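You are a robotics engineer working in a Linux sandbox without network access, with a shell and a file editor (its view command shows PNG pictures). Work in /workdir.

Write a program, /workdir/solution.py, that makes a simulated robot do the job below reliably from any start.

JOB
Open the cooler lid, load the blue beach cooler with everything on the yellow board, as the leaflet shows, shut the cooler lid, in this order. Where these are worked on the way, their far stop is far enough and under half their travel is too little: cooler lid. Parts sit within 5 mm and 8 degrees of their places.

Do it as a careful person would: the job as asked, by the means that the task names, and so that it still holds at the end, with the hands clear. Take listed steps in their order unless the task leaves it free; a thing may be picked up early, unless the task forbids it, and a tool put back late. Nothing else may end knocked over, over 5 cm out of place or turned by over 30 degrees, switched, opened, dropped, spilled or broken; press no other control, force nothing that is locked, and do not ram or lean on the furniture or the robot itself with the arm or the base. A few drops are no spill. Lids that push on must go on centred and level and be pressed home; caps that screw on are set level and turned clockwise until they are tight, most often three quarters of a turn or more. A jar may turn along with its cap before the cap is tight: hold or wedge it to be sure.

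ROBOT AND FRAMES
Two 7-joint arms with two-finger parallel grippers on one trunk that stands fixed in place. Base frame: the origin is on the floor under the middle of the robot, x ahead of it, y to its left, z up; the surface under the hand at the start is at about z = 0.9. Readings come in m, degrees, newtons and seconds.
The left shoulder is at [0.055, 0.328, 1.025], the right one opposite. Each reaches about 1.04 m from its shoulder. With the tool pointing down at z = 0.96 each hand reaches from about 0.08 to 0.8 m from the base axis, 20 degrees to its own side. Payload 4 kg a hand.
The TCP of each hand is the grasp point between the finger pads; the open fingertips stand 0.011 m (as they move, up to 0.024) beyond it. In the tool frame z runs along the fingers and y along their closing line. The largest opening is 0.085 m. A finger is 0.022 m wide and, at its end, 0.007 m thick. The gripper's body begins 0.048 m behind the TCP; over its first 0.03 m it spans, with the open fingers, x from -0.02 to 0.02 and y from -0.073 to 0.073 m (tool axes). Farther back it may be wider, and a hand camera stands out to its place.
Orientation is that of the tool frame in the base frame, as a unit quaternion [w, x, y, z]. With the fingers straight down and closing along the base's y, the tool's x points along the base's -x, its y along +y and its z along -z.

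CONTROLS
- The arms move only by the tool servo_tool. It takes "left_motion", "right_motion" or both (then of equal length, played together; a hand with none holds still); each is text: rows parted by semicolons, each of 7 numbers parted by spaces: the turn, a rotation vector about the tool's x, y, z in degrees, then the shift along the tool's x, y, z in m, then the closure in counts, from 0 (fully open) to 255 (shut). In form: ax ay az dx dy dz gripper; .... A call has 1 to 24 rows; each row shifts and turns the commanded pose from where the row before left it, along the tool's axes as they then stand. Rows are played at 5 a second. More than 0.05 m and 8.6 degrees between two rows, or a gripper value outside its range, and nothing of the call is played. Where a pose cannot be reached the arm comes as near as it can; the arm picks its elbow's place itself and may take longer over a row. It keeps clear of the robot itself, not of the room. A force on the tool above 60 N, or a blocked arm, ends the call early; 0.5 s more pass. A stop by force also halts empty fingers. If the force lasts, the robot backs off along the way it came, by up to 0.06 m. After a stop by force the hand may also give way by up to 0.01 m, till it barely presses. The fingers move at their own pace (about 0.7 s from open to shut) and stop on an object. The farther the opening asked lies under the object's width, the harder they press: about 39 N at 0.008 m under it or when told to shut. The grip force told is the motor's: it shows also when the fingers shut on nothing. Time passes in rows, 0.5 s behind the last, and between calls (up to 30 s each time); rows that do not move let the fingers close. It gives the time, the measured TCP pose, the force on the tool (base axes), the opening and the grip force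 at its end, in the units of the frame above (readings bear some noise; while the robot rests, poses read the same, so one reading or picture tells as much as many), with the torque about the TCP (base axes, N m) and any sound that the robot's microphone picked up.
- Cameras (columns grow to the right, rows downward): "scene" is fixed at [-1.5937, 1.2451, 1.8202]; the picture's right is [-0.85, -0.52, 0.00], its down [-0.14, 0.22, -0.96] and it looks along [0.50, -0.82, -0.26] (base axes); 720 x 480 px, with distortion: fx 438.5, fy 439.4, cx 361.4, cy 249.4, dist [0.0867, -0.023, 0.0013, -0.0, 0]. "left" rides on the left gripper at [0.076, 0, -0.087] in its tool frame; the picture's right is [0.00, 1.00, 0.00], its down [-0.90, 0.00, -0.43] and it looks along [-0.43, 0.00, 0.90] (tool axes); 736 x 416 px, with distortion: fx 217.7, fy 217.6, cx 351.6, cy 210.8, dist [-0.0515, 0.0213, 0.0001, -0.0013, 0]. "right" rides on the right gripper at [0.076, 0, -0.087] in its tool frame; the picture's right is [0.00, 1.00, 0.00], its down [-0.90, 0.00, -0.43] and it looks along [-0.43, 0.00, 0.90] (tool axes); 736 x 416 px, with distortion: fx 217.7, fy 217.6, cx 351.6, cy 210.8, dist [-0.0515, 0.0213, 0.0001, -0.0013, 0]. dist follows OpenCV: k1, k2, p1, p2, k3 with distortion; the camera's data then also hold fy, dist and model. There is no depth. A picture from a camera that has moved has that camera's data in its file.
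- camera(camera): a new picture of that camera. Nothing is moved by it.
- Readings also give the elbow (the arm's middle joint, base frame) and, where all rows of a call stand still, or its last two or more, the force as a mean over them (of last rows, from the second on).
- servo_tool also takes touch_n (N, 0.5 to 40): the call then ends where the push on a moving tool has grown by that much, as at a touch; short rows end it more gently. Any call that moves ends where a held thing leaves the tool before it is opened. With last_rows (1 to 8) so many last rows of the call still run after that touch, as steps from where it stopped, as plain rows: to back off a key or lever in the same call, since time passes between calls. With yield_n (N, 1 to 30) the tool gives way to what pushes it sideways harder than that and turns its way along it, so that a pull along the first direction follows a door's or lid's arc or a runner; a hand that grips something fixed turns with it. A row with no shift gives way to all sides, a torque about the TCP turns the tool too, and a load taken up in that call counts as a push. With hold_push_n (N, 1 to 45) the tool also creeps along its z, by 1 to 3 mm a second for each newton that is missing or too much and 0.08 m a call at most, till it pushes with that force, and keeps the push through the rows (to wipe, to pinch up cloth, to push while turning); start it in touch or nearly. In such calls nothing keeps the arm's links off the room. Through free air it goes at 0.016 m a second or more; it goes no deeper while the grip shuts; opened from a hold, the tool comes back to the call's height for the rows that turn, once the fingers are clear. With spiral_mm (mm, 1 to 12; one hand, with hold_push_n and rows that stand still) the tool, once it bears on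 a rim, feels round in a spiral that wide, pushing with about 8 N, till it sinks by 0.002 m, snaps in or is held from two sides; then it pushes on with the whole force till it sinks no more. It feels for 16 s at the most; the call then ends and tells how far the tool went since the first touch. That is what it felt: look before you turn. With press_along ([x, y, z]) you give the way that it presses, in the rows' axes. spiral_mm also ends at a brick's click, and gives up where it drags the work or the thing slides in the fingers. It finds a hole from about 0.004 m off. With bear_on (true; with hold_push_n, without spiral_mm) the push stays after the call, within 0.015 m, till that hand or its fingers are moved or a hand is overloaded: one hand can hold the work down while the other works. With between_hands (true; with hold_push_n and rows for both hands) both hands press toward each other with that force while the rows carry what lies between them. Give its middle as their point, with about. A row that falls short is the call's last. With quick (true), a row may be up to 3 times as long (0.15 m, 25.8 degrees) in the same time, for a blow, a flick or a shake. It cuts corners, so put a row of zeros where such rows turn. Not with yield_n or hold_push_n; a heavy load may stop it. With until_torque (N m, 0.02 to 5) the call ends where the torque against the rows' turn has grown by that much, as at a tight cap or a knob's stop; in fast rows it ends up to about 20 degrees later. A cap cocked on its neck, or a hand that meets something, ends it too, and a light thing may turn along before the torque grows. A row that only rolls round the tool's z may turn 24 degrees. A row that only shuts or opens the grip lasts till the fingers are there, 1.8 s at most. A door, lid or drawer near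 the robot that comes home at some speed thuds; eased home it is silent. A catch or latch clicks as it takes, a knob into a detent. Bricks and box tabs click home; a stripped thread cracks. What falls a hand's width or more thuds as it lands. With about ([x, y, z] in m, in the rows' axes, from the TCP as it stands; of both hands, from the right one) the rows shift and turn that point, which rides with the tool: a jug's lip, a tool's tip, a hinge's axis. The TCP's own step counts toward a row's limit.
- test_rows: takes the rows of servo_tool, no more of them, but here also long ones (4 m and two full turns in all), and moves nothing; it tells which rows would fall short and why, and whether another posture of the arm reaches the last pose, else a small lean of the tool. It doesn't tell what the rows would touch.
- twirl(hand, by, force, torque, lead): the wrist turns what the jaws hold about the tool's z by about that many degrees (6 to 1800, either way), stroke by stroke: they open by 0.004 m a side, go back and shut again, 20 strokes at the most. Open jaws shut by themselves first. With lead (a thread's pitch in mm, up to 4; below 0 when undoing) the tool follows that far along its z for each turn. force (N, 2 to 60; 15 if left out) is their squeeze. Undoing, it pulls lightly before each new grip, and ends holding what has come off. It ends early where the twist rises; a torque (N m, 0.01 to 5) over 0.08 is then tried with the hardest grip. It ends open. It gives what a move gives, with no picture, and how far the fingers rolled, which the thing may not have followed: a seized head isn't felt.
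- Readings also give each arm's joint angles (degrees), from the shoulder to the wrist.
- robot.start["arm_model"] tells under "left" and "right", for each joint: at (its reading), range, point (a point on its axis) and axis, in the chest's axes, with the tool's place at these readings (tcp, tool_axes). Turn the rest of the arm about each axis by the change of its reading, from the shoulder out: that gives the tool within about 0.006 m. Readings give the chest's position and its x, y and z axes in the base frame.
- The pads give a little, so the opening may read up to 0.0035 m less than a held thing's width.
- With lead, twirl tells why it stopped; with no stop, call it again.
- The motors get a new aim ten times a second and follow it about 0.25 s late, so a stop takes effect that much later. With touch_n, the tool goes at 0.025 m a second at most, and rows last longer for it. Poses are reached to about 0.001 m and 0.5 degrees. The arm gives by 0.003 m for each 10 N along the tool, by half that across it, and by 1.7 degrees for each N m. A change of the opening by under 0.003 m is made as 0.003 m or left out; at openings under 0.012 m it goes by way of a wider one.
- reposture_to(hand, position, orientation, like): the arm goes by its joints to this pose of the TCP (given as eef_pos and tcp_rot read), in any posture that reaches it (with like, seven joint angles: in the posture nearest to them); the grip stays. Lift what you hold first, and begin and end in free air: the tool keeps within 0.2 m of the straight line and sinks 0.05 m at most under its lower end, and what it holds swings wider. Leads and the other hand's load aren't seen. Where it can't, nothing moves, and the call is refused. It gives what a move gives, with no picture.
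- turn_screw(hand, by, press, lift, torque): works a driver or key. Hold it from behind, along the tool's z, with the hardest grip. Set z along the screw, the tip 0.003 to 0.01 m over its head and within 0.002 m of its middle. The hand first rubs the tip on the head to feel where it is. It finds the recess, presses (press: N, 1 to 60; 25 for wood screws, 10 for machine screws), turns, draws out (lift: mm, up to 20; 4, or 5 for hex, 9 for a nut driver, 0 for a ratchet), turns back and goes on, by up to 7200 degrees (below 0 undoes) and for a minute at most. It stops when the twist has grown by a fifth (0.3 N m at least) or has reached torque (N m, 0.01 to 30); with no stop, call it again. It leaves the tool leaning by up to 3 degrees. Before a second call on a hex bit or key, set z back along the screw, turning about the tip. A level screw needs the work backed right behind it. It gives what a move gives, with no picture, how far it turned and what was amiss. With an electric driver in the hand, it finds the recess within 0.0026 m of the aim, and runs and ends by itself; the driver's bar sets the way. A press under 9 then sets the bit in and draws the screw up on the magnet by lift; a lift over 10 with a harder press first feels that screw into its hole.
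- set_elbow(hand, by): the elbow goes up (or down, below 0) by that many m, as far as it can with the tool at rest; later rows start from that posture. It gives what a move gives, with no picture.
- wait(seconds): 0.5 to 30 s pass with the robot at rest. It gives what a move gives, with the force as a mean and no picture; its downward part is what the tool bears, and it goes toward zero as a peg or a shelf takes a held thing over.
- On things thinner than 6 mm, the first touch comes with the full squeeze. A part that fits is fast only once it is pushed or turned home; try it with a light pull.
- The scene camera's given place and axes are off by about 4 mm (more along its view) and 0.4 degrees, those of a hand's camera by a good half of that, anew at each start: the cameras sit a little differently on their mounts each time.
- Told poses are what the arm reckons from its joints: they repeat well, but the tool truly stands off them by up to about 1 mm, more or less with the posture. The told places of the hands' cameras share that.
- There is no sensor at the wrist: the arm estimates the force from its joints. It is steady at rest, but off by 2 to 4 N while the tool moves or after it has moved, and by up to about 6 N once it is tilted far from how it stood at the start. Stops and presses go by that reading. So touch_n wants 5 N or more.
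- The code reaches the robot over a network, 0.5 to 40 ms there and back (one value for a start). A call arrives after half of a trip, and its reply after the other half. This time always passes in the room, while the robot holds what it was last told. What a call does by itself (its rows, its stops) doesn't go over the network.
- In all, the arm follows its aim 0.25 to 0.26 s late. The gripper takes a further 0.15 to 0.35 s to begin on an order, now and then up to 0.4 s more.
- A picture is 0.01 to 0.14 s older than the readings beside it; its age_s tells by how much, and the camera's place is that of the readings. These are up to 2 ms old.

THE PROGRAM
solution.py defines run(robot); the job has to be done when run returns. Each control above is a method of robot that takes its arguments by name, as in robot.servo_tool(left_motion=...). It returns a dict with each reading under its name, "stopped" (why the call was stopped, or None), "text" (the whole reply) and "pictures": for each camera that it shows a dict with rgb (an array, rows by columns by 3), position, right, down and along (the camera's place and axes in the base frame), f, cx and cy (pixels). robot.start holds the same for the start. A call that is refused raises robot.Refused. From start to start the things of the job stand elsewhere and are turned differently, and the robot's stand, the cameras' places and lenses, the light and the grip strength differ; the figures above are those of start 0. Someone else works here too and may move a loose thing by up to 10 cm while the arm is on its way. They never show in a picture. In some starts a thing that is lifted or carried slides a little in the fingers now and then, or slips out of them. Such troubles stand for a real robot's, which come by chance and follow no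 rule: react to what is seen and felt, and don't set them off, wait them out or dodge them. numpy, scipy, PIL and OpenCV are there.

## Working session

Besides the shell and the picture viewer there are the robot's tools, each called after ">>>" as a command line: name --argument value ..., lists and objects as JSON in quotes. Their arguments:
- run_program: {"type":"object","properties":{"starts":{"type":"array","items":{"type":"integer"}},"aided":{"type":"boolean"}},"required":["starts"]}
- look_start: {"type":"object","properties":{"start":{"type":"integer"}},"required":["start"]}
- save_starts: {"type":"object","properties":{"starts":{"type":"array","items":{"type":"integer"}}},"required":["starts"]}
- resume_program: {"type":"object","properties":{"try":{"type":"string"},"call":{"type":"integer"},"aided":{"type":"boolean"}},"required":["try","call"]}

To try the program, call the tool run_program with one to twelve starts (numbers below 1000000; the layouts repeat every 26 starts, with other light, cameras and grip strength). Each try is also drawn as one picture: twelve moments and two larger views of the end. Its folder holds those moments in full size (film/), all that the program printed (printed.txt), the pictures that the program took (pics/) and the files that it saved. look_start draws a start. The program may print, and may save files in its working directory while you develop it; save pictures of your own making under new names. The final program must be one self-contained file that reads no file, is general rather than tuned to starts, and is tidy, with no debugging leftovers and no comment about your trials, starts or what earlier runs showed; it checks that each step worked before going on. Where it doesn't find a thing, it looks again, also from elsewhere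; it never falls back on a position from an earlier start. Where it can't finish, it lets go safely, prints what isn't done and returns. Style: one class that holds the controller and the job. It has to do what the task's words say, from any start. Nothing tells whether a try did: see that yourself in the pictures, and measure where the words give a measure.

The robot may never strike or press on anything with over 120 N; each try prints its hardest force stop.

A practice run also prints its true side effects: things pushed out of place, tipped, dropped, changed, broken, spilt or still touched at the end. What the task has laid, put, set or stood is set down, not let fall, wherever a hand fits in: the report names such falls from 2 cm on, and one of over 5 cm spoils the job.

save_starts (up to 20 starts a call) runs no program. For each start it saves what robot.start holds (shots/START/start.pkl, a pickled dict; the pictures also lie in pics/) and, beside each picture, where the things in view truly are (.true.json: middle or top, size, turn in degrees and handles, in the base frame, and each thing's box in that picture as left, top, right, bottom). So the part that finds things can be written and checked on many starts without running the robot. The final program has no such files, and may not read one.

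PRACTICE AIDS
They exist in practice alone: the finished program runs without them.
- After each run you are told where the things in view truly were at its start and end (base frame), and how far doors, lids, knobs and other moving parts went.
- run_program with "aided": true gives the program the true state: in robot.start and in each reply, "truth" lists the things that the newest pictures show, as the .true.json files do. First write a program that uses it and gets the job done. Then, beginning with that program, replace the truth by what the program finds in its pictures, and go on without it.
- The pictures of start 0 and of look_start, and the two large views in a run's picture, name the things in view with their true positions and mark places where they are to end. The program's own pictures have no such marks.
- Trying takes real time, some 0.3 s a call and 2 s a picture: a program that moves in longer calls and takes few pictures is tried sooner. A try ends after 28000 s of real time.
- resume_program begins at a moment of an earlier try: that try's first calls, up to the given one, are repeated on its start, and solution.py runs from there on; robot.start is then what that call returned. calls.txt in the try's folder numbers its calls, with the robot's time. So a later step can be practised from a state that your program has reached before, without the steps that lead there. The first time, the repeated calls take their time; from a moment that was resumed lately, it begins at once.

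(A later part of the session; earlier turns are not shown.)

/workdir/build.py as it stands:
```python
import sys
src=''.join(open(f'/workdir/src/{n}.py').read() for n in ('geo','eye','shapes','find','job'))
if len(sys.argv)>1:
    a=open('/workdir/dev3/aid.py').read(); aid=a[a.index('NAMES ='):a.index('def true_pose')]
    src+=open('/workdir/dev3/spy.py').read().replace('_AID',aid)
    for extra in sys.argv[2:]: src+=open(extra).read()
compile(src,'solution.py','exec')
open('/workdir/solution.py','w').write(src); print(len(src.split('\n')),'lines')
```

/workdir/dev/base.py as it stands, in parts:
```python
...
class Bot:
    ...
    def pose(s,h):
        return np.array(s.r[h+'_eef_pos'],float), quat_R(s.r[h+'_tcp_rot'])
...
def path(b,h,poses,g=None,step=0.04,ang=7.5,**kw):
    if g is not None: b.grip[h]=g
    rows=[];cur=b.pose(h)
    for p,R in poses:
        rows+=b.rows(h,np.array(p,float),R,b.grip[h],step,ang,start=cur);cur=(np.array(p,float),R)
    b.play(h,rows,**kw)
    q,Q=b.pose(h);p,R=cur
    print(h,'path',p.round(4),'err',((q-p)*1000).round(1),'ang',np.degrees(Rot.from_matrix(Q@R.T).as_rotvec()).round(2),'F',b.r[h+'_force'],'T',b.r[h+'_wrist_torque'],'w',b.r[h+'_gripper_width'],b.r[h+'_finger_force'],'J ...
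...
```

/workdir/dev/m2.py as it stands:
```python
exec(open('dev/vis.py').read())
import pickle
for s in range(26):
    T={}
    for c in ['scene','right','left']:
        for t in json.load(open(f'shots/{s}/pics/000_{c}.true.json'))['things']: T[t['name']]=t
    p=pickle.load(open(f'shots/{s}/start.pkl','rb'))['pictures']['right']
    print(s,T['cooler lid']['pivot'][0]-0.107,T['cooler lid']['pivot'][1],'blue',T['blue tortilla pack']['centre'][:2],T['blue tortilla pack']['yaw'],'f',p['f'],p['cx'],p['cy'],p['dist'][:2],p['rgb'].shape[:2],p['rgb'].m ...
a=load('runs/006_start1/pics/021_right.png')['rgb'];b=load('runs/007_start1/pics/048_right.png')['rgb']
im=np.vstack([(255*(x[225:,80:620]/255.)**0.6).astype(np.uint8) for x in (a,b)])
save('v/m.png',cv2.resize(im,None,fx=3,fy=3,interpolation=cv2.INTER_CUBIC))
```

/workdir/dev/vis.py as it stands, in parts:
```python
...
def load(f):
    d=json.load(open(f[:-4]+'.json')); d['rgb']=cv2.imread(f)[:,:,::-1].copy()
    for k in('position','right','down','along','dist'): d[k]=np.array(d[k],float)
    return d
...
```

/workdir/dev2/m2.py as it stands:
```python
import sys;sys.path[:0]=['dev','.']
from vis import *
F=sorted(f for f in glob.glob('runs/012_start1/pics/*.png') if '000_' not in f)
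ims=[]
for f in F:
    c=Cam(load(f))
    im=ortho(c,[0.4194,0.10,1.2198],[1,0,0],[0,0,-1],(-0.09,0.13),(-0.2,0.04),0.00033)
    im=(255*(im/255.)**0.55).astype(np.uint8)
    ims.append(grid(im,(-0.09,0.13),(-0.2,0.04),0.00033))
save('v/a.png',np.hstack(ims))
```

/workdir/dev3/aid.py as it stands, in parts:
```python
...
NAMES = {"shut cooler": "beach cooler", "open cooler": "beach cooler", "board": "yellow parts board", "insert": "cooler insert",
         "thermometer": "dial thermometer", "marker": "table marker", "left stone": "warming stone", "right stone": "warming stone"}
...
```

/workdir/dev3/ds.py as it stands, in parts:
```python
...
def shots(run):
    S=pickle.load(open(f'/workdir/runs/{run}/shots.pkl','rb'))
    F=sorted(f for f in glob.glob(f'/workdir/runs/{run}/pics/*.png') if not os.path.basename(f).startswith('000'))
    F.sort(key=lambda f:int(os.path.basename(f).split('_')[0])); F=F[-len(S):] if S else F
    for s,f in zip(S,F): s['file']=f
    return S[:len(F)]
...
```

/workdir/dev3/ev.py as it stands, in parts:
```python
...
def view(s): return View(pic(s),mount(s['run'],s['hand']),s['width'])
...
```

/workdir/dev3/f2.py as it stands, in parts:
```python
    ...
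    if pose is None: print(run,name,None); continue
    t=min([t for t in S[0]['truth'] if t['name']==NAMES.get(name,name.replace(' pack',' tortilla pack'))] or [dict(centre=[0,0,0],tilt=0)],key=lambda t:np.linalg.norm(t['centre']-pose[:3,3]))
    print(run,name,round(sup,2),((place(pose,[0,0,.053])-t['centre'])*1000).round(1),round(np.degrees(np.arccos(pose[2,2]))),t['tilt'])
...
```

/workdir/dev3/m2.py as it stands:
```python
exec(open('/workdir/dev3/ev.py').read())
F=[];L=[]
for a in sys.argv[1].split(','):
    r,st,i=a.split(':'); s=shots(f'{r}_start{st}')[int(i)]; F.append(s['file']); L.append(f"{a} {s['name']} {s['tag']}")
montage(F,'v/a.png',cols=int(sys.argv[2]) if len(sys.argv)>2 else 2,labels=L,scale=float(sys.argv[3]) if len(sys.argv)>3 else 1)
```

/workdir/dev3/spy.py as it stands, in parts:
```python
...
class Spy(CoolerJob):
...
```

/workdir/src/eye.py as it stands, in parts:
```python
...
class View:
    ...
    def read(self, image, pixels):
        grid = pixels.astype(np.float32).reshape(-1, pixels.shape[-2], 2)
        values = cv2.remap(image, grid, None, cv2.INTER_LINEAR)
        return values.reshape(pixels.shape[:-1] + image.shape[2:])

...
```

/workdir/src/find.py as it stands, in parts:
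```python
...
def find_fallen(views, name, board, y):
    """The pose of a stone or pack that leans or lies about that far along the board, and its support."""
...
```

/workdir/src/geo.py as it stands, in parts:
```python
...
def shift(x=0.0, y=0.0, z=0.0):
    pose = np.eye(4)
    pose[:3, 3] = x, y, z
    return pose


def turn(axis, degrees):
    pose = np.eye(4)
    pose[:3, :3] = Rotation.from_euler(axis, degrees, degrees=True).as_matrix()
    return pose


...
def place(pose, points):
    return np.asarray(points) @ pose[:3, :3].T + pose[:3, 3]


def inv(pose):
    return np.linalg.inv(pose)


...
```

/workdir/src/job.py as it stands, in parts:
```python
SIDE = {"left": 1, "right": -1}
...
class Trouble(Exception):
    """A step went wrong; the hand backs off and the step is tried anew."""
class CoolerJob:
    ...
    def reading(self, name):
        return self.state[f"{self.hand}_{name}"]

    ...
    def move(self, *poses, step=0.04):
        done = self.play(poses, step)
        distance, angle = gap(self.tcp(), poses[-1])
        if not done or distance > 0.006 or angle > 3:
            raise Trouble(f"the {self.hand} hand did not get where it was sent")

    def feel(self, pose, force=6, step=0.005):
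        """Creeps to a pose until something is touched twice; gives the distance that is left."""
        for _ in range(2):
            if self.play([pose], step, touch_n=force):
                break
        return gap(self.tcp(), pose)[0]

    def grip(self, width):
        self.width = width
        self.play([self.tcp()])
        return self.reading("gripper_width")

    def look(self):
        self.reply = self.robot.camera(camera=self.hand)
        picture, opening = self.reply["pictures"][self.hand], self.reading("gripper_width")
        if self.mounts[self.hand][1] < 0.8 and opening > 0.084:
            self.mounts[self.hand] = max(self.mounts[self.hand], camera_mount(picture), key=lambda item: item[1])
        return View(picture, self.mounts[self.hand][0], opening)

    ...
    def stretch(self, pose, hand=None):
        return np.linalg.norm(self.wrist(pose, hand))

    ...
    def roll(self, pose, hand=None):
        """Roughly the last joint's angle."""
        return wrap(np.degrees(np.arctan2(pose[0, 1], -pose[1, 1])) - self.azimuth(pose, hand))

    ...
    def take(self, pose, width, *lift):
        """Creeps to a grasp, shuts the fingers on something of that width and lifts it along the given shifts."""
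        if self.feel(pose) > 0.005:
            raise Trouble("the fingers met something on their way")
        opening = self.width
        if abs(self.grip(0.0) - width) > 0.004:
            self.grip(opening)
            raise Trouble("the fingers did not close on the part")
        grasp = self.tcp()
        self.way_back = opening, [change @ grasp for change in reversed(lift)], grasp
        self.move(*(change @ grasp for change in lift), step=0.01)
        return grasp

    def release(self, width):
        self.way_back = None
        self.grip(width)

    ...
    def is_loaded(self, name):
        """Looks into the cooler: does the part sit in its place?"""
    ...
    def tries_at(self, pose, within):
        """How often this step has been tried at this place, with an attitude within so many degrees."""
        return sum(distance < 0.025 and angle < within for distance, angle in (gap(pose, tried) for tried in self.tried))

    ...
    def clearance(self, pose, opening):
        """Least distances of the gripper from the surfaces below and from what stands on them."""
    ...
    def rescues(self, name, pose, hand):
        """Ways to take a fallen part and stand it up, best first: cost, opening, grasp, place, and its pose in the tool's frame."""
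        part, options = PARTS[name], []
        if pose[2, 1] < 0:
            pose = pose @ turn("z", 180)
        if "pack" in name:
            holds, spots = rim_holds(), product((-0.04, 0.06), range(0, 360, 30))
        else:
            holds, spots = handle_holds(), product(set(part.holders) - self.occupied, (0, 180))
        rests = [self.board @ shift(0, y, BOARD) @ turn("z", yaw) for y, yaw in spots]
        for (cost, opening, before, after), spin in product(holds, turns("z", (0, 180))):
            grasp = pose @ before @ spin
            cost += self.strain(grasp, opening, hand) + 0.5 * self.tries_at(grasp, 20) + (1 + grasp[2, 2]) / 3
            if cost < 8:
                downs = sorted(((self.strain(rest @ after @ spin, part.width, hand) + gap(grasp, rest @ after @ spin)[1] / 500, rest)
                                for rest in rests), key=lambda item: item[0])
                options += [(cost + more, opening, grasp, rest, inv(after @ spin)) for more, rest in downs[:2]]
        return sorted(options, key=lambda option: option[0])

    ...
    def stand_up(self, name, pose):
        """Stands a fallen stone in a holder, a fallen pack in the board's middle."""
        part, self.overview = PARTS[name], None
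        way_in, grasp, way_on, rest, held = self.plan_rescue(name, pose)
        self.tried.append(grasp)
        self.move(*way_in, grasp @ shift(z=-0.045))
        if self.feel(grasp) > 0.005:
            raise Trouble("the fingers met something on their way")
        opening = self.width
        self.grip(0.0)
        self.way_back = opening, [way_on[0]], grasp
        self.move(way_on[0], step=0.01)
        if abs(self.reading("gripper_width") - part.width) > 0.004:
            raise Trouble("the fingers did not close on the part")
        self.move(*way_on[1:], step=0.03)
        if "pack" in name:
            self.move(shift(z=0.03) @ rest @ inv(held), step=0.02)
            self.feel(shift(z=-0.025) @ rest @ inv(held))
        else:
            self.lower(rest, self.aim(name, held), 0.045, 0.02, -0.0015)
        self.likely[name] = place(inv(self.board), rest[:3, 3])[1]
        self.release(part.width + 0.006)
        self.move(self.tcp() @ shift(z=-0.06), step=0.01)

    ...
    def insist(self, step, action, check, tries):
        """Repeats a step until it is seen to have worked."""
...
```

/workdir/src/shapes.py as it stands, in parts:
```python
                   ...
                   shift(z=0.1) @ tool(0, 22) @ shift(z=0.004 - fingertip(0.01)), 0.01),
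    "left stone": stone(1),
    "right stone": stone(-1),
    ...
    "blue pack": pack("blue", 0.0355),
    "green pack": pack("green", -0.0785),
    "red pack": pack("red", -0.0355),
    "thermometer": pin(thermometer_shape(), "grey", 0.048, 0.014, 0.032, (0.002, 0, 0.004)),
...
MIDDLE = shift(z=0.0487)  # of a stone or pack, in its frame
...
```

```bash
cd /workdir; cat > dev3/f3.py <<'E'
exec(open('/workdir/dev3/ev.py').read())
exec(open('/workdir/src/job.py').read())
CASES=[(f'047_start{k}',(22,23),'yellow pack',-0.28) for k in (1,4,13)]+[(f'047_start{k}',(33,34),'blue pack',0.3) for k in (1,4,5,11)]+[('047_start9',(21,22),'blue pack',.3),('043_start85',(18,19),'right stone',-.2)]
cache=pickle.load(open('dev3/f3.pkl','rb')) if os.path.exists('dev3/f3.pkl') else {}
for run,idx,name,y in CASES:
    S=[shots(run)[i] for i in idx]
    for s in S: s['run']=run
    if (run,idx) not in cache: cache[run,idx]=find_fallen([view(s) for s in S],name,S[0]['board'],y)[0]; pickle.dump(cache,open('dev3/f3.pkl','wb'))
    p=cache[run,idx]; s=S[0]
    j=CoolerJob.__new__(CoolerJob); j.hand=s['hand']; j.cooler,j.board,j.loaded,j.tried,j.failures=s['cooler'],s['board'],s['loaded'],[],1
    j.occupied={'yellow pack':{-.335,.255,.335},'blue pack':{-.335,.255},'right stone':{-.335,.255,.335,-.255}}[name]
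    print(run,name,place(inv(j.board)@p,MIDDLE[:3,3]),round(np.degrees(np.arccos(p[2,2]))),'board',j.board[:2,3])
    for hand in SIDE:
        t0=time.time(); O=j.rescues(name,p,hand); print('  ',hand,len(O),round(time.time()-t0,1))
        for c,w,g,rest,held in O[:4:2]:
            d=rest@inv(held)
            print('     ',round(c,2),round(w,3),place(inv(j.board),g[:3,3]),g[:3,2].round(2),'slant',round(np.degrees(np.arccos(min(1,abs(g[:3,1]@p[:3,1 if 'pack' in name else 0]))))),np.round(j.clearance(g,w),4),round(j.roll(g,hand)),round(j.stretch(g,hand),2),'down',d[:3,2].round(2),round(j.roll(d,hand)),round(j.stretch(d,hand),2))
E
python3 dev3/f3.py
```

```text
047_start1 yellow pack [-0.0075 -0.28    0.9732] 39 board [ 0.3364 -0.1193]
   left 286 1.5
      1.67 0.065 [-0.0502 -0.2774  0.9806] [ 0.55 -0.24 -0.8 ] slant 42 [0.0434 0.0011] -128 0.69 down [ 0.66 -0.38 -0.64] -124 0.37
      1.71 0.065 [-0.0502 -0.2774  0.9806] [ 0.55 -0.24 -0.8 ] slant 42 [0.0434 0.0011] -128 0.69 down [ 0.77 -0.   -0.64] -88 0.51
   right 316 1.6
      2.48 0.035 [-0.0606 -0.2865  0.9842] [ 0.77  0.38 -0.52] slant 0 [0.038  0.0045] -86 0.23 down [ 0.66 -0.38 -0.64] 63 0.44
      2.53 0.035 [-0.0606 -0.2865  0.9842] [ 0.77  0.38 -0.52] slant 0 [0.038  0.0045] -86 0.23 down [ 0.38 -0.66 -0.64] 47 0.46
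047_start4 yellow pack [-0.0048 -0.2798  0.972 ] 40 board [ 0.3797 -0.1389]
   left 270 1.4
      2.02 0.072 [-0.0382 -0.2713  0.9642] [ 0.67 -0.32 -0.67] slant 42 [0.0231 0.002 ] -136 0.66 down [ 0.91  0.   -0.42] -89 0.51
      2.02 0.072 [-0.0382 -0.2713  0.9642] [ 0.67 -0.32 -0.67] slant 42 [0.0231 0.002 ] 44 0.66 down [ 0.91  0.   -0.42] 91 0.51
   right 326 1.7
      2.29 0.072 [ 0.029  -0.2725  0.964 ] [-0.68 -0.31 -0.67] slant 42 [0.0228 0.001 ] -143 0.58 down [ 0.46 -0.78 -0.42] -130 0.47
      2.3 0.065 [ 0.0379 -0.2722  0.9697] [-0.68 -0.31 -0.67] slant 42 [0.0281 0.0042] -143 0.59 down [ 0.46 -0.78 -0.42] -134 0.57
047_start13 yellow pack [-0.0064 -0.282   0.9724] 42 board [ 0.3266 -0.0469]
   left 298 1.8
      1.82 0.053 [-0.0569 -0.2748  0.9745] [ 0.76 -0.16 -0.62] slant 30 [0.0289 0.0069] -120 0.62 down [ 0.91 -0.01 -0.42] -81 0.43
      1.87 0.053 [-0.0569 -0.2748  0.9745] [ 0.76 -0.16 -0.62] slant 30 [0.0289 0.0069] -120 0.62 down [ 0.79  0.45 -0.42] -58 0.59
   right 348 2.0
      2.26 0.044 [ 0.0436 -0.2799  0.9697] [-0.88  0.11 -0.46] slant 15 [0.0231 0.0038] 16 0.59 down [-0.46 -0.78 -0.42] 9 0.69
      2.63 0.042 [ 0.0511 -0.2817  0.9729] [-0.88  0.11 -0.46] slant 15 [0.0267 0.0033] 17 0.6 down [-0.46 -0.78 -0.42] 9 0.7
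047_start1 blue pack [-0.0162  0.3521  0.9861] 24 board [ 0.3364 -0.1193]
   left 1278 6.5
      0.06 0.035 [-0.0184  0.3681  1.0379] [ 0.04 -0.29 -0.96] slant 0 [0.0964 0.0607] -3 0.39 down [-0.26  0.   -0.97] 53 0.68
      0.1 0.035 [-0.0043  0.3675  1.0367] [-0.22 -0.28 -0.93] slant 0 [0.0939 0.0589] -2 0.45 down [-0.43 -0.25 -0.87] 65 0.58
   right 1284 6.5
      0.18 0.035 [-0.0561  0.3634  1.0211] [ 0.74 -0.21 -0.65] slant 0 [0.0794 0.0474] -91 0.67 down [ 0.5  -0.   -0.87] -71 0.38
      0.2 0.043 [-0.0309  0.3638  1.0316] [ 0.29 -0.03 -0.96] slant 15 [0.0941 0.0459] -71 0.67 down [-0.  0. -1.] -32 0.44
047_start4 blue pack [-0.0428  0.3952  0.9467] 107 board [ 0.3797 -0.1389]
   left 348 2.0
      1.83 0.072 [-0.0115  0.3897  0.9624] [-0.36 -0.57 -0.73] slant 42 [0.0111 0.0055] 88 0.46 down [-0.45 -0.79 -0.42] -95 0.54
      1.83 0.072 [-0.0115  0.3897  0.9624] [-0.36 -0.57 -0.73] slant 42 [0.0111 0.0055] -92 0.46 down [ 0.78  0.46 -0.42] -63 0.58
   right 132 0.9
      6.39 0.081 [-0.017   0.3811  0.9644] [-0.27 -0.4  -0.88] slant 52 [0.0219 0.0125] 34 0.82 down [ 0.86 -0.49 -0.17] -118 0.43
      6.71 0.081 [-0.017   0.3811  0.9644] [-0.27 -0.4  -0.88] slant 52 [0.0219 0.0125] 34 0.82 down [ 0.86 -0.49 -0.17] -118 0.33
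047_start5 blue pack [-0.0193  0.374   0.9558] 93 board [ 0.3838 -0.002 ]
   left 1048 5.3
      0.69 0.069 [-0.0333  0.4015  0.9575] [ 0.33 -0.7  -0.64] slant 42 [0.0019 0.014 ] -28 0.37 down [ 0.23  0.13 -0.97] 89 0.56
      0.82 0.069 [-0.0257  0.4041  0.9573] [ 0.15 -0.76 -0.63] slant 42 [0.0018 0.0068] -38 0.42 down [-0.  0. -1.] 49 0.57
   right 500 2.7
      3.03 0.057 [-0.0578  0.3937  0.9573] [ 0.86  0.08 -0.51] slant 30 [0.0022 0.0228] 12 0.7 down [ 1.   -0.01 -0.09] -94 0.39
      3.16 0.069 [-0.05    0.3757  0.9588] [ 0.74 -0.08 -0.67] slant 42 [0.004  0.0091] 4 0.74 down [ 0.97 -0.01 -0.26] -93 0.39
047_start11 blue pack [-0.0497  0.3983  0.9463] 105 board [ 0.3328 -0.0556]
   left 334 1.7
      2.99 0.077 [-0.0363  0.4239  0.9499] [-0.1  -0.68 -0.72] slant 52 [-0.0035  0.0104] -89 0.4 down [-0.61 -0.35 -0.71] 52 0.57
      3.03 0.077 [-0.0363  0.4239  0.9499] [-0.1  -0.68 -0.72] slant 52 [-0.0035  0.0104] 91 0.4 down [-0.35 -0.61 -0.71] -93 0.49
   right 104 0.8
      8.03 0.081 [-0.0725  0.3727  0.9479] [ 0.8  -0.09 -0.59] slant 52 [-0.0115  0.0086] 15 0.69 down [ 0.85 -0.49 -0.17] -125 0.41
      8.42 0.053 [-0.0929  0.371   0.9448] [ 0.97 -0.01 -0.25] slant 30 [-0.0102  0.0178] 32 0.66 down [ 0.85 -0.49 -0.17] -126 0.42
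047_start9 blue pack [-0.0037  0.3091  0.9732] 43 board [ 0.4348 -0.1682]
   left 476 2.6
      1.89 0.053 [0.047  0.3146 0.9743] [-0.79 -0.11 -0.61] slant 30 [0.028  0.0068] -138 0.7 down [-0.46 -0.78 -0.42] -106 0.57
      1.94 0.053 [0.047  0.3146 0.9743] [-0.79 -0.11 -0.61] slant 30 [0.028  0.0068] -138 0.7 down [-0.01 -0.91 -0.42] -63 0.43
   right 324 1.9
      1.89 0.053 [-0.0544  0.3149  0.9742] [ 0.78 -0.12 -0.61] slant 30 [0.028  0.0066] 68 0.54 down [ 0.78 -0.46 -0.42] 71 0.41
      1.92 0.053 [-0.0544  0.3149  0.9742] [ 0.78 -0.12 -0.61] slant 30 [0.028  0.0066] 68 0.54 down [ 0.45 -0.79 -0.42] 56 0.47
043_start85 right stone [-0.0002 -0.2063  0.9798] 37 board [0.3338 0.0029]
   left 98 0.1
      0.85 0.046 [-0.0016 -0.2269  1.0427] [ 0.03 -0.22 -0.98] slant 0 [0.1066 0.0054] -28 0.64 down [ 0.01 -0.77 -0.64] -47 0.42
      0.93 0.046 [-0.0016 -0.2269  1.0427] [ 0.03 -0.22 -0.98] slant 0 [0.1066 0.0054] -28 0.64 down [ 0.01 -0.77 -0.64] -112 0.35
   right 128 0.1
      0.85 0.046 [-0.0016 -0.2269  1.0427] [ 0.03 -0.22 -0.98] slant 0 [0.1066 0.0054] 58 0.45 down [ 0.01 -0.77 -0.64] 34 0.53
      0.93 0.046 [-0.0015 -0.2318  1.0433] [ 0.03 -0.05 -1.  ] slant 0 [0.1087 0.0043] 68 0.44 down [ 0.01 -0.64 -0.77] 37 0.52
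```

```bash
cd /workdir; cat > dev3/x9.py <<'E'
HOME = {"left stone": .18, "right stone": -.18, "yellow pack": -.255, "blue pack": .335, "green pack": .255, "red pack": -.335}
def true_slab(j, name):
    c = [t for t in j.last if t["name"] == NAMES.get(name, name.replace(" pack", " tortilla pack")) and t["centre"][0] < j.cooler[0, 3] - 0.1]
    if not c: return None
    t = min(c, key=lambda t: abs(place(inv(j.board), t["centre"])[1] - j.likely[name])); return place(inv(j.board), t["centre"]).round(3).tolist(), t["yaw"], t["tilt"]
_su = Spy.stand_up
def stand_up(s, name, pose):
    print("  fallen", name, "shot", len(s.shots) - 1, place(inv(s.board) @ pose, [0, 0, .053]).round(3), round(np.degrees(np.arccos(pose[2, 2]))), true_slab(s, name)); _su(s, name, pose)
Spy.stand_up = stand_up
def rescue(j, name, tries=4):
    load = getattr(j, "load_" + name.split()[-1]); j.step = name
    def act():
        if not j.failures: raise Trouble("staged")
        load(name)
    ok = j.insist(name, act, lambda: j.is_loaded(name), tries); print(name, ok, true_slab(j, name)); return ok
def practice(j):
    name = WHICH
    j.occupied = {HOME[n] for n in HOME if n not in j.loaded and n != name}; j.likely[name] = HOME[name]
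    rescue(j, name, 3)
E
echo 'WHICH="blue pack"' > dev3/w.py; python3 dev3/res.py 047_start5 34 dev3/x9.py dev3/w.py
```

```text
1567 lines
/workdir/runs/047_start5/pics/170_left.png 254.0 run<<module>
142 254.0 s camera
```

>>> resume_program --try "047_start5" --call 142 --aided true

```text
start 5: the program ran to its end; ended at 360 s after 34 calls; force stops 0; side effects: none; picture: runs/049_start5/film.png
truly, at the start (base frame, m): cooler lid middle [0.653, -0.055, 1.078], turned to -0.0 degrees (shut 0.0, open 108.0); cooler insert middle [0.395, -0.018, 0.973], turned 88.0 degrees; warming stone middle [0.383, 0.177, 0.965], turned -90.0 degrees; warming stone middle [0.38, -0.183, 0.965], turned -90.0 degrees; yellow tortilla pack middle [0.38, -0.258, 0.965], turned -90.0 degrees; blue tortilla pack middle [0.384, 0.332, 0.965], turned -90.0 degrees; red tortilla pack middle [0.379, -0.338, 0.965], turned -90.0 degrees; green tortilla pack middle [0.383, 0.252, 0.965], turned -90.0 degrees; dial thermometer middle [0.434, -0.411, 0.928], turned 15.0 degrees; table marker middle [0.318, 0.419, 0.918], turned 135.0 degrees; dial middle [0.59, 0.49, 0.948], turned to 0.0 degrees (shut 0.0, open 355.0); tortilla middle [0.615, 0.25, 0.906], its own corners [[0.668, 0.205, 0.906], [0.66, 0.303, 0.906], [0.561, 0.295, 0.906], [0.57, 0.196, 0.906]], 100% lying open; white plate middle [0.615, 0.25, 0.91], turned -90.0 degrees; kitchen timer middle [0.59, 0.49, 0.917], turned -100.0 degrees; cooler handle middle [0.557, -0.055, 1.0], turned to 112.0 degrees (shut 112.0, open 0.0); left drawer middle [0.419, 0.305, 0.754], slid to 0.0 (shut 0.0, open 0.38)
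truly, at the end (base frame, m): cooler lid middle [0.808, -0.057, 1.166], turned to 108.0 degrees (shut 0.0, open 108.0); cooler insert middle [0.657, -0.056, 0.979], turned 90.0 degrees; warming stone middle [0.657, 0.054, 0.991], turned -90.0 degrees; warming stone middle [0.657, -0.166, 0.991], turned -90.0 degrees; yellow tortilla pack middle [0.375, -0.285, 0.977], turned -90.0 degrees; blue tortilla pack middle [0.371, 0.372, 0.956], turned 90.0 degrees; red tortilla pack middle [0.379, -0.341, 0.966], turned -90.0 degrees; green tortilla pack middle [0.383, 0.252, 0.965], turned -90.0 degrees; dial thermometer middle [0.435, -0.41, 0.928], turned 15.0 degrees; table marker middle [0.319, 0.418, 0.918], turned 135.0 degrees; cooler leaflet middle [0.375, -0.69, 1.033], turned -90.0 degrees; tortilla middle [0.615, 0.25, 0.906], its own corners [[0.668, 0.205, 0.906], [0.66, 0.303, 0.906], [0.561, 0.295, 0.906], [0.57, 0.196, 0.906]], 100% lying open; white plate middle [0.615, 0.25, 0.91], turned -90.0 degrees; dial middle [0.59, 0.49, 0.948], turned to 0.0 degrees (shut 0.0, open 355.0)
truly, parts that move: cooler lid turns from 0 (shut) to 108 (open) degrees: -0 at the start, -0 to 108 on the way, 108 at the end; dial turns from 0 (shut) to 355 (open) degrees: 0 at the start, 0 to 0 on the way, 0 at the end; cooler handle turns from 112 (shut) to 0 (open) degrees: 112 at the start, 112 to 112 on the way, 112 at the end; left drawer slides from 0 (shut) to 380 (open) mm: 0 at the start, 0 to 0 on the way, 0 at the end; press lever turns from 0 (shut) to 183 (open) degrees: 183 at the start, 183 to 183 on the way, 183 at the end; middle drawer slides from 0 (shut) to 380 (open) mm: 0 at the start, 0 to 0 on the way, 0 at the end
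blue pack: staged
   at 255 shot -1 
  fallen blue pack shot 2 [-0.02   0.379  0.955] 92 ([-0.021, 0.379, 0.957], 90.0, 92)
blue pack: the fingers met something on their way
   at 292 shot 2 load_pack>locate_upright>stand_up>stand_up
  fallen blue pack shot 5 [-0.018  0.377  0.956] 92 ([-0.019, 0.377, 0.957], 90.0, 92)
blue pack: the fingers met something on their way
   at 345 shot 5 load_pack>locate_upright>stand_up>stand_up
blue pack False ([-0.019, 0.377, 0.957], 90.0, 92)
```

```bash
cd /workdir; cut -c1-230 runs/049_start5/log.txt | sed -n 8,45p; python3 dev3/m2.py 049:5:1,049:5:2 2 1
```

```text
 264.8   LOOK 1 blue pack locate_upright<load_pack
 267.0 move travel l [0.341 0.263 1.144] e [ 0.3  0.1 -0.1] F [-0.9, -0.3, -0.9] w 0.0853 0.0 J [-68 -36 -55  99 -13  83  15] 
 267.0   LOOK 2 blue pack locate_upright<load_pack
 286.0 move travel l [0.367 0.372 1.16 ] e [ 0.1  0.2 -1.7] F [-2.6, -0.5, 0.6] w 0.0853 0.0 J [-66 -15 -38  97 -17  82  29] 
 289.1 move stand_up l [0.338 0.431 0.985] e [-0.4 -0.9 -0.1] F [-0.7, 0.9, -1.1] w 0.0693 0.0 J [-75  22 -17 118 -37  75  52] 
 291.3 feel stand_up l [0.353 0.4   0.956] e [-4.8  9.5 10. ] F [-2.7, -0.5, 1.7] w 0.0693 0.1 J [-73  23 -18 122 -40  69  53] stopped in row 8 (left hand): the force on the tool changed by as much as was asked; the commanded pose
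 292.2 feel stand_up l [0.353 0.4   0.956] e [-4.7 10.  10. ] F [-3.1, -0.1, 1.3] w 0.0693 0.1 J [-73  23 -18 121 -39  69  53] stopped in row 2 (left hand): the force on the tool changed by as much as was asked; the commanded pose
 292.2 TROUBLE the fingers met something on their way ['load_pack', 'locate_upright', 'stand_up', 'stand_up']
 294.5 back_off back_off l [0.349 0.41  1.14 ] e [-0.7 -0.7 -0.2] F [-1.3, 1.0, -0.9] w 0.0693 0.1 J [-74   7 -17 103 -40  98  35] 
 295.6 grip back_off l [0.348 0.409 1.14 ] e [ 0.   0.2 -0.9] F [-0.5, 0.5, -0.6] w 0.0853 0.0 J [-74   7 -17 103 -40  98  35] 
 297.6 unwind limber l [0.35 0.28 1.26] e [-0.2  0.2  0.6] F [-0.9, 0.3, 1.7] w 0.0853 0.0 J [-75 -22 -46  77 -23 104 -12] 
 304.6 move travel l [ 0.591 -0.058  1.175] e [-1.8 -0.5  0. ] F [-0.8, -0.2, 1.0] w 0.0853 0.1 J [ 36  40 -27  33  37  93 -48] 
 304.6   LOOK 3 blue pack look_inside<is_loaded
 308.5 move travel l [0.341 0.403 1.144] e [2.  1.6 1.9] F [-1.0, -0.9, -0.4] w 0.0853 0.1 J [-34  -6   7  99 -24  88  39] 
 308.5   LOOK 4 blue pack locate_upright<load_pack
 310.7 move travel l [0.341 0.263 1.144] e [ 0.2 -0.4 -0.3] F [-1.4, 1.8, -1.0] w 0.0853 0.0 J [-33 -13 -56  99  14  82 -21] 
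 310.7   LOOK 5 blue pack locate_upright<load_pack
 333.2 move travel l [0.369 0.371 1.16 ] e [-0.5  0.2 -0.3] F [-1.7, 0.6, 0.9] w 0.0853 0.0 J [-31 -11 -15  97  -7  79  16] 
 341.7 move stand_up l [0.343 0.431 0.985] e [-1.2 -0.6 -0.7] F [-0.9, 0.5, 0.3] w 0.0693 0.1 J [ -54   22    8  116  -40   83 -120] 
 343.9 feel stand_up l [0.357 0.399 0.957] e [-3.7 10.5 10. ] F [-0.3, 1.2, 0.8] w 0.0693 0.0 J [ -53   23    5  119  -43   77 -119] stopped in row 8 (left hand): the force on the tool changed by as much as was asked; the commande
 344.9 feel stand_up l [0.357 0.399 0.957] e [-3.6 10.3  8.9] F [-2.8, 0.5, 2.2] w 0.0693 0.1 J [ -53   23    5  120  -43   77 -119] stopped in row 3 (left hand): the force on the tool changed by as much as was asked; the commande
 344.9 TROUBLE the fingers met something on their way ['load_pack', 'locate_upright', 'stand_up', 'stand_up']
 347.5 back_off back_off l [0.354 0.409 1.14 ] e [ 0.6  0.1 -0.8] F [-2.7, -0.9, -0.2] w 0.0693 0.1 J [ -50    8    7  101  -42  101 -142] 
 348.6 grip back_off l [0.354 0.41  1.139] e [ 0.1  0.  -0.1] F [-2.3, -1.9, 0.0] w 0.0853 0.0 J [ -50    8    7  101  -42  101 -142] 
 351.1 unwind limber l [0.35 0.28 1.26] e [-0.9  0.5 -0.1] F [-2.1, 1.0, 0.1] w 0.0853 0.1 J [ -91  -29  -43   77  -34  111 -175] 
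```

View /workdir/v/a.png

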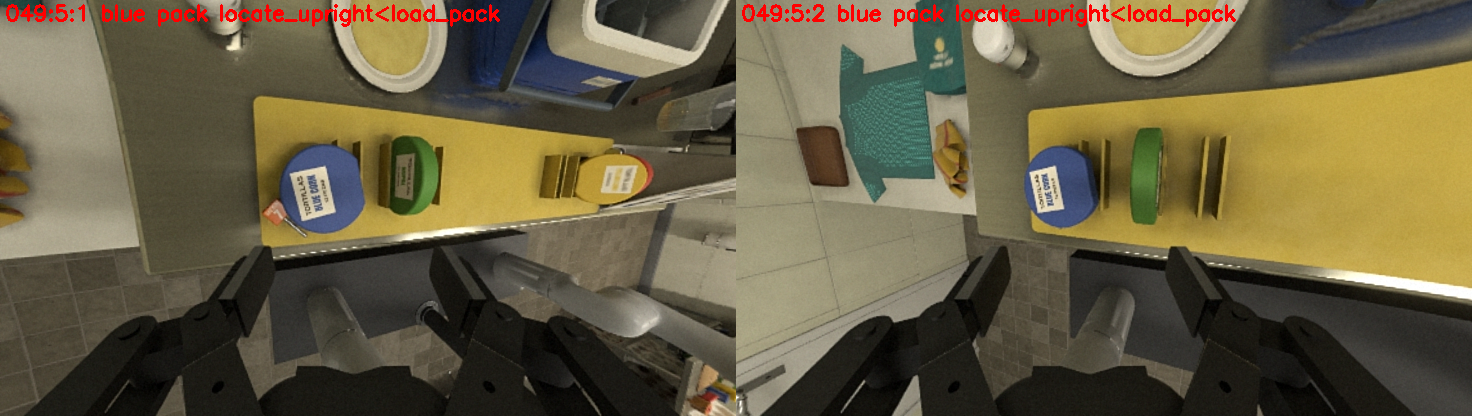

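```bash
cd /workdir; python3 - <<'E'
p='src/job.py'; t=open(p).read()
def rep(a,b):
    global t
    assert t.count(a)==1,(a,t.count(a)); t=t.replace(a,b)
rep('''+ 0.5 * self.tries_at(grasp, 20) + (1 + grasp[2, 2]) / 3
''','''+ 0.7 * self.tries_at(grasp, 25) + (1 + grasp[2, 2]) / 3
''')
rep('''        self.tried.append(grasp)
        self.move(*way_in, grasp @ shift(z=-0.045))
        if self.feel(grasp) > 0.005:''','''        self.tried += [grasp, grasp @ turn("z", 180)]
        self.move(*way_in, grasp @ shift(z=-0.045))
        if self.feel(grasp) > (0.017 if "pack" in name else 0.005):''')
rep('''        opening = self.width
        self.grip(0.0)
''','''        opening = self.width
        self.grip(0.0)
        getattr(self, "peek", int)()
''')
rep('''        self.move(way_on[0], step=0.01)
''','''        self.move(way_on[0], step=0.01)
        getattr(self, "peek", int)()
''')
rep('''        self.release(part.width + 0.006)
''','''        getattr(self, "peek", int)()
        self.release(part.width + 0.006)
        getattr(self, "peek", int)()
''')
open(p,'w').write(t)
E
cat >> dev3/x9.py <<'E'
def peek(s):
    s.look(); print("     peek", len(s.shots) - 1, s.reading("gripper_width"), s.reading("force"), true_slab(s, s.step))
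Spy.peek = peek
E
python3 dev3/res.py 047_start5 34 dev3/x9.py dev3/w.py
```

```text
1574 lines
/workdir/runs/047_start5/pics/170_left.png 254.0 run<<module>
142 254.0 s camera
```

>>> resume_program --try "047_start5" --call 142 --aided true

```text
start 5: the program ran to its end; ended at 406 s after 72 calls; force stops 0; side effects: none; picture: runs/050_start5/film.png
truly, at the start (base frame, m): cooler lid middle [0.653, -0.055, 1.078], turned to -0.0 degrees (shut 0.0, open 108.0); cooler insert middle [0.395, -0.018, 0.973], turned 88.0 degrees; warming stone middle [0.383, 0.177, 0.965], turned -90.0 degrees; warming stone middle [0.38, -0.183, 0.965], turned -90.0 degrees; yellow tortilla pack middle [0.38, -0.258, 0.965], turned -90.0 degrees; blue tortilla pack middle [0.384, 0.332, 0.965], turned -90.0 degrees; red tortilla pack middle [0.379, -0.338, 0.965], turned -90.0 degrees; green tortilla pack middle [0.383, 0.252, 0.965], turned -90.0 degrees; dial thermometer middle [0.434, -0.411, 0.928], turned 15.0 degrees; table marker middle [0.318, 0.419, 0.918], turned 135.0 degrees; dial middle [0.59, 0.49, 0.948], turned to 0.0 degrees (shut 0.0, open 355.0); tortilla middle [0.615, 0.25, 0.906], its own corners [[0.668, 0.205, 0.906], [0.66, 0.303, 0.906], [0.561, 0.295, 0.906], [0.57, 0.196, 0.906]], 100% lying open; white plate middle [0.615, 0.25, 0.91], turned -90.0 degrees; kitchen timer middle [0.59, 0.49, 0.917], turned -100.0 degrees; cooler handle middle [0.557, -0.055, 1.0], turned to 112.0 degrees (shut 112.0, open 0.0); left drawer middle [0.419, 0.305, 0.754], slid to 0.0 (shut 0.0, open 0.38)
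truly, at the end (base frame, m): cooler lid middle [0.808, -0.057, 1.166], turned to 108.0 degrees (shut 0.0, open 108.0); cooler insert middle [0.657, -0.056, 0.979], turned 90.0 degrees; warming stone middle [0.657, 0.054, 0.991], turned -90.0 degrees; warming stone middle [0.657, -0.166, 0.991], turned -90.0 degrees; yellow tortilla pack middle [0.375, -0.285, 0.977], turned -90.0 degrees; blue tortilla pack middle [0.445, -0.036, 0.965], turned -90.0 degrees; red tortilla pack middle [0.379, -0.341, 0.966], turned -90.0 degrees; green tortilla pack middle [0.383, 0.252, 0.965], turned -90.0 degrees; dial thermometer middle [0.435, -0.41, 0.928], turned 15.0 degrees; table marker middle [0.318, 0.418, 0.918], turned 135.0 degrees; cooler handle middle [0.558, -0.057, 1.0], turned to 112.0 degrees (shut 112.0, open 0.0); beach cooler middle [0.656, -0.057, 0.982], turned -90.0 degrees; yellow parts board middle [0.381, -0.003, 0.922], turned -90.0 degrees
truly, parts that move: cooler lid turns from 0 (shut) to 108 (open) degrees: -0 at the start, -0 to 108 on the way, 108 at the end; dial turns from 0 (shut) to 355 (open) degrees: 0 at the start, 0 to 0 on the way, 0 at the end; cooler handle turns from 112 (shut) to 0 (open) degrees: 112 at the start, 112 to 112 on the way, 112 at the end; left drawer slides from 0 (shut) to 380 (open) mm: 0 at the start, 0 to 0 on the way, 0 at the end; press lever turns from 0 (shut) to 183 (open) degrees: 183 at the start, 183 to 183 on the way, 183 at the end; middle drawer slides from 0 (shut) to 380 (open) mm: 0 at the start, 0 to 0 on the way, 0 at the end
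blue pack: staged
   at 255 shot -1 
  fallen blue pack shot 2 [-0.02   0.379  0.955] 92 ([-0.021, 0.379, 0.957], 90.0, 92)
     peek 3 0.0445 [-3.7, 3.0, 5.6] ([-0.019, 0.374, 0.959], -64.0, 89)
blue pack: the left hand did not get where it was sent
   at 301 shot 3 load_pack>locate_upright>stand_up>stand_up>move
  fallen blue pack shot 6 [-0.02   0.373  0.956] 91 ([-0.022, 0.374, 0.957], 90.0, 92)
     peek 7 0.0445 [-0.1, 3.0, 6.9] ([-0.023, 0.37, 0.96], 179.0, 90)
     peek 8 0.026 [0.6, 1.8, -3.0] ([-0.027, 0.357, 1.121], -104.0, 50)
     peek 9 0.026 [-0.3, -0.5, -1.9] ([-0.008, -0.04, 0.968], -90.0, 5)
     peek 10 0.0325 [-0.2, -0.7, -0.8] ([-0.013, -0.041, 0.966], -90.0, 0)
blue pack: the part slipped out of the fingers
   at 402 shot 13 load_pack>move>play>play
blue pack False ([-0.013, -0.041, 0.966], -90.0, 0)
```

```bash
cd /workdir; cut -c1-260 runs/050_start5/log.txt | sed -n 11,100p | grep -v "move travel"; python3 dev3/m2.py 050:5:3,050:5:7,050:5:8,050:5:9,050:5:10,050:5:13 2 0.8
```

```text
 290.8 move stand_up l [0.338 0.431 0.985] e [ 0.1 -1.7  0.6] F [-2.5, 1.4, 0.0] w 0.0693 0.0 J [-75  22 -17 118 -37  75  52] 
 293.0 feel stand_up l [0.353 0.4   0.956] e [-4.6 10.6  9.9] F [-1.0, 0.4, 1.3] w 0.0693 0.1 J [-72  22 -18 121 -39  69  53] stopped in row 8 (left hand): the force on the tool changed by as much as was asked; the commanded pose now li
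 294.1 feel stand_up l [0.353 0.4   0.956] e [-4.1 10.8  8.9] F [0.3, 1.7, 0.6] w 0.0693 0.0 J [-72  23 -18 122 -40  69  53] stopped in row 3 (left hand): the force on the tool changed by as much as was asked; the commanded pose now li
 296.0 grip stand_up l [0.349 0.411 0.965] e [-0.4  0.   1.5] F [-3.7, 3.0, 5.6] w 0.0445 30.1 J [-73  24 -18 121 -40  70  54] 
 296.0   LOOK 3 blue pack peek<stand_up
 300.6 move stand_up l [0.353 0.4   1.16 ] e [ 0.7 -5.6 -2.1] F [-0.9, 2.1, -4.0] w 0.026 30.4 J [-71   4 -17 101 -42  99  31] 
 300.6 TROUBLE the left hand did not get where it was sent ['load_pack', 'locate_upright', 'stand_up', 'stand_up', 'move']
 301.3 grip back_off l [0.354 0.394 1.158] e [-0.1  0.  -0.3] F [-1.3, 2.5, -3.8] w 0.026 30.8 J [-71   4 -17 101 -42  99  31] 
 302.8 back_off back_off l [0.353 0.4   1.27 ] e [0.6 1.6 0.2] F [-2.8, -0.4, -1.3] w 0.026 30.5 J [-70   4 -15  82 -47 114  17] 
 303.9 move back_off l [0.353 0.4   1.16 ] e [-0.2 -1.6  0. ] F [-0.8, 0.8, -0.4] w 0.026 30.7 J [-70   5 -14 101 -42 100  32] 
 304.7 move back_off l [0.353 0.4   1.16 ] e [ 0.3  1.7 -0.2] F [-0.8, 0.4, -0.3] w 0.026 30.7 J [-70   5 -14 101 -42 100  31] 
 311.4 feel back_off l [0.353 0.4   0.956] e [-1.9  0.4 71. ] F [-1.8, 0.7, -2.7] w 0.026 30.7 J [-71  14 -17 117 -40  79  46] stopped in row 5 (left hand): the force on the tool changed by as much as was asked; the commanded pose now li
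 312.3 feel back_off l [0.353 0.4   0.956] e [-1.8  0.3 71. ] F [-2.3, -1.2, -2.4] w 0.026 31.3 J [-71  14 -17 117 -40  79  46] stopped in row 2 (left hand): the force on the tool changed by as much as was asked; the commanded pose now li
 313.7 grip back_off l [0.352 0.4   1.027] e [ 0.3  0.3 -0.2] F [-1.8, -0.5, -1.1] w 0.0688 0.4 J [-71  14 -17 117 -40  79  46] 
 315.6 back_off back_off l [0.352 0.401 1.14 ] e [0.1 0.4 0. ] F [-1.6, -0.2, -0.7] w 0.0688 0.1 J [-71   6 -16 104 -41  97  33] 
 316.7 grip back_off l [0.352 0.401 1.14 ] e [ 0.1  0.  -0.1] F [-0.5, -1.1, 0.2] w 0.0848 0.0 J [-71   6 -16 104 -41  97  33] 
 318.6 unwind limber l [0.35 0.28 1.26] e [-1.   0.4  0.5] F [-2.9, 0.6, -0.7] w 0.0848 0.1 J [-71 -21 -45  77 -22 103 -14] 
 325.5   LOOK 4 blue pack look_inside<is_loaded
 329.4   LOOK 5 blue pack locate_upright<load_pack
 331.6   LOOK 6 blue pack locate_upright<load_pack
 355.6 move stand_up l [0.354 0.44  0.988] e [-0.4 -0.7 -0.5] F [-1.7, 0.5, 0.9] w 0.0648 0.1 J [-62  35 -25  95 -18  91  55] 
 357.9 feel stand_up l [0.349 0.407 0.958] e [1.3 7.5 6.7] F [-1.7, 1.4, -0.9] w 0.0648 0.1 J [-61  34 -25 101 -19  84  56] stopped in row 9 (left hand): the force on the tool changed by as much as was asked; the commanded pose now li
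 359.0 feel stand_up l [0.349 0.407 0.958] e [1.2 7.  6.5] F [-1.1, 0.0, 1.1] w 0.0648 0.1 J [-61  34 -25 101 -19  84  56] stopped in row 3 (left hand): the force on the tool changed by as much as was asked; the commanded pose now li
 360.6 grip stand_up l [0.35  0.414 0.965] e [0.2 0.6 1.6] F [-0.1, 3.0, 6.9] w 0.0445 29.4 J [-62  36 -25 100 -20  85  56] 
 360.6   LOOK 7 blue pack peek<stand_up
 365.2 move stand_up l [0.349 0.407 1.16 ] e [-0.5 -4.9 -2.3] F [0.6, 1.8, -3.0] w 0.026 30.2 J [-61  20 -27  82 -27 112  43] 
 365.2   LOOK 8 blue pack peek<stand_up
 369.7 move stand_up l [ 0.369 -0.042  1.16 ] e [2.  0.7 1.4] F [-0.9, -0.2, -1.5] w 0.026 30.4 J [ 32  34 -33  44  10 111 -58] 
 372.2 move stand_up l [ 0.369 -0.042  1.045] e [-0.9 -0.4 -1. ] F [0.1, 1.0, -2.1] w 0.026 30.1 J [ 28  34 -34  67  10  90 -58] 
 373.7 feel stand_up l [ 0.369 -0.042  0.99 ] e [-1.   0.2 38.6] F [-0.1, 0.0, -0.6] w 0.026 29.7 J [ 28  34 -34  70  10  87 -58] stopped in row 5 (left hand): the force on the tool changed by as much as was asked; the commanded pose now li
 374.8 feel stand_up l [ 0.369 -0.042  0.99 ] e [-1.1 -0.1 38.4] F [-0.3, -0.5, -1.9] w 0.026 30.2 J [ 28  34 -34  70  10  87 -58] stopped in row 3 (left hand): the force on the tool changed by as much as was asked; the commanded pose now li
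 374.8   LOOK 9 blue pack peek<stand_up
 376.4 grip release l [ 0.368 -0.042  1.028] e [ 0.  -0.1  0. ] F [-0.2, -0.7, -0.8] w 0.0325 0.0 J [ 28  34 -34  70  10  87 -58] 
 376.4   LOOK 10 blue pack peek<stand_up
 378.4 move stand_up l [ 0.378 -0.042  1.087] e [ 0.3  0.2 -0.3] F [-0.4, -1.2, 0.2] w 0.0325 0.0 J [ 29  34 -33  58   9  98 -57] 
 381.6 unwind park l [0.35 0.35 1.26] e [ 1.4 -0.8  1.5] F [-0.8, -1.0, 0.7] w 0.0853 0.0 J [-15 -10  -6  78  -4  98   8] 
 387.0   LOOK 11 blue pack survey<locate
 390.2   LOOK 12 blue pack see_standing<see_standing
 390.2      standing blue pack [0.371, -0.043, 0.965] -90.0 0 err [ 2.3  0.2 -1. ] 0
 392.2 move swing r [ 0.349 -0.043  1.074] e [ 0.1 -0.5  0.4] F [-0.7, -0.5, -1.1] w 0.0853 0.0 J [ 27   6 -37 101  28  65 -73] 
 392.2   LOOK 13 blue pack see_standing<see_standing
 392.2      standing blue pack [0.371, -0.043, 0.965] -90.0 0 err [ 1.5 -0.3 -0.7] 0
 394.2 move pick r [ 0.348 -0.043  1.049] e [0.  1.2 0.8] F [0.8, -1.1, -0.8] w 0.0553 0.0 J [ 28   7 -37 105  30  62 -77] 
 396.5 feel take r [ 0.348 -0.043  1.014] e [ 0.2 -0.3 -0.7] F [1.4, -1.4, -0.5] w 0.0553 0.1 J [ 29  10 -36 109  33  56 -81] 
 398.4 grip take r [ 0.348 -0.043  1.014] e [-0.1 -0.2  0.2] F [2.5, -0.9, -1.8] w 0.026 30.8 J [ 29  10 -36 109  33  57 -81] 
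 399.9 move take r [ 0.348 -0.044  1.059] e [-0.2 -0.3  0.2] F [1.4, -0.3, -2.5] w 0.026 31.0 J [ 28   7 -36 104  28  63 -75] 
 402.3 move load_pack r [ 0.633 -0.021  1.201] e [-162.3  -13.9   -6.7] F [0.9, -1.3, -0.1] w 0.0 24.9 J [ 24  17 -32  67  28  85 -53] stopped in row 10 (right hand): the held thing left the tool; the commanded pose is now the measured one heard: thud
 402.3 TROUBLE the part slipped out of the fingers ['load_pack', 'move', 'play', 'play']
 403.0 grip back_off r [ 0.471 -0.035  1.194] e [ 0.2  0.1 -0.3] F [1.2, -1.2, -0.2] w 0.0 25.1 J [ 24  16 -32  67  28  85 -53] 
 404.3 back_off back_off r [ 0.471 -0.035  1.234] e [-0.1  0.1 -0.2] F [0.7, -0.5, -0.8] w 0.0 25.5 J [ 26  18 -31  58  28  92 -51] 
 405.8 grip back_off r [ 0.471 -0.034  1.234] e [-0.1  0.  -0.1] F [0.7, -0.7, -0.7] w 0.0853 0.0 J [ 26  18 -31  58  28  92 -51] 
```

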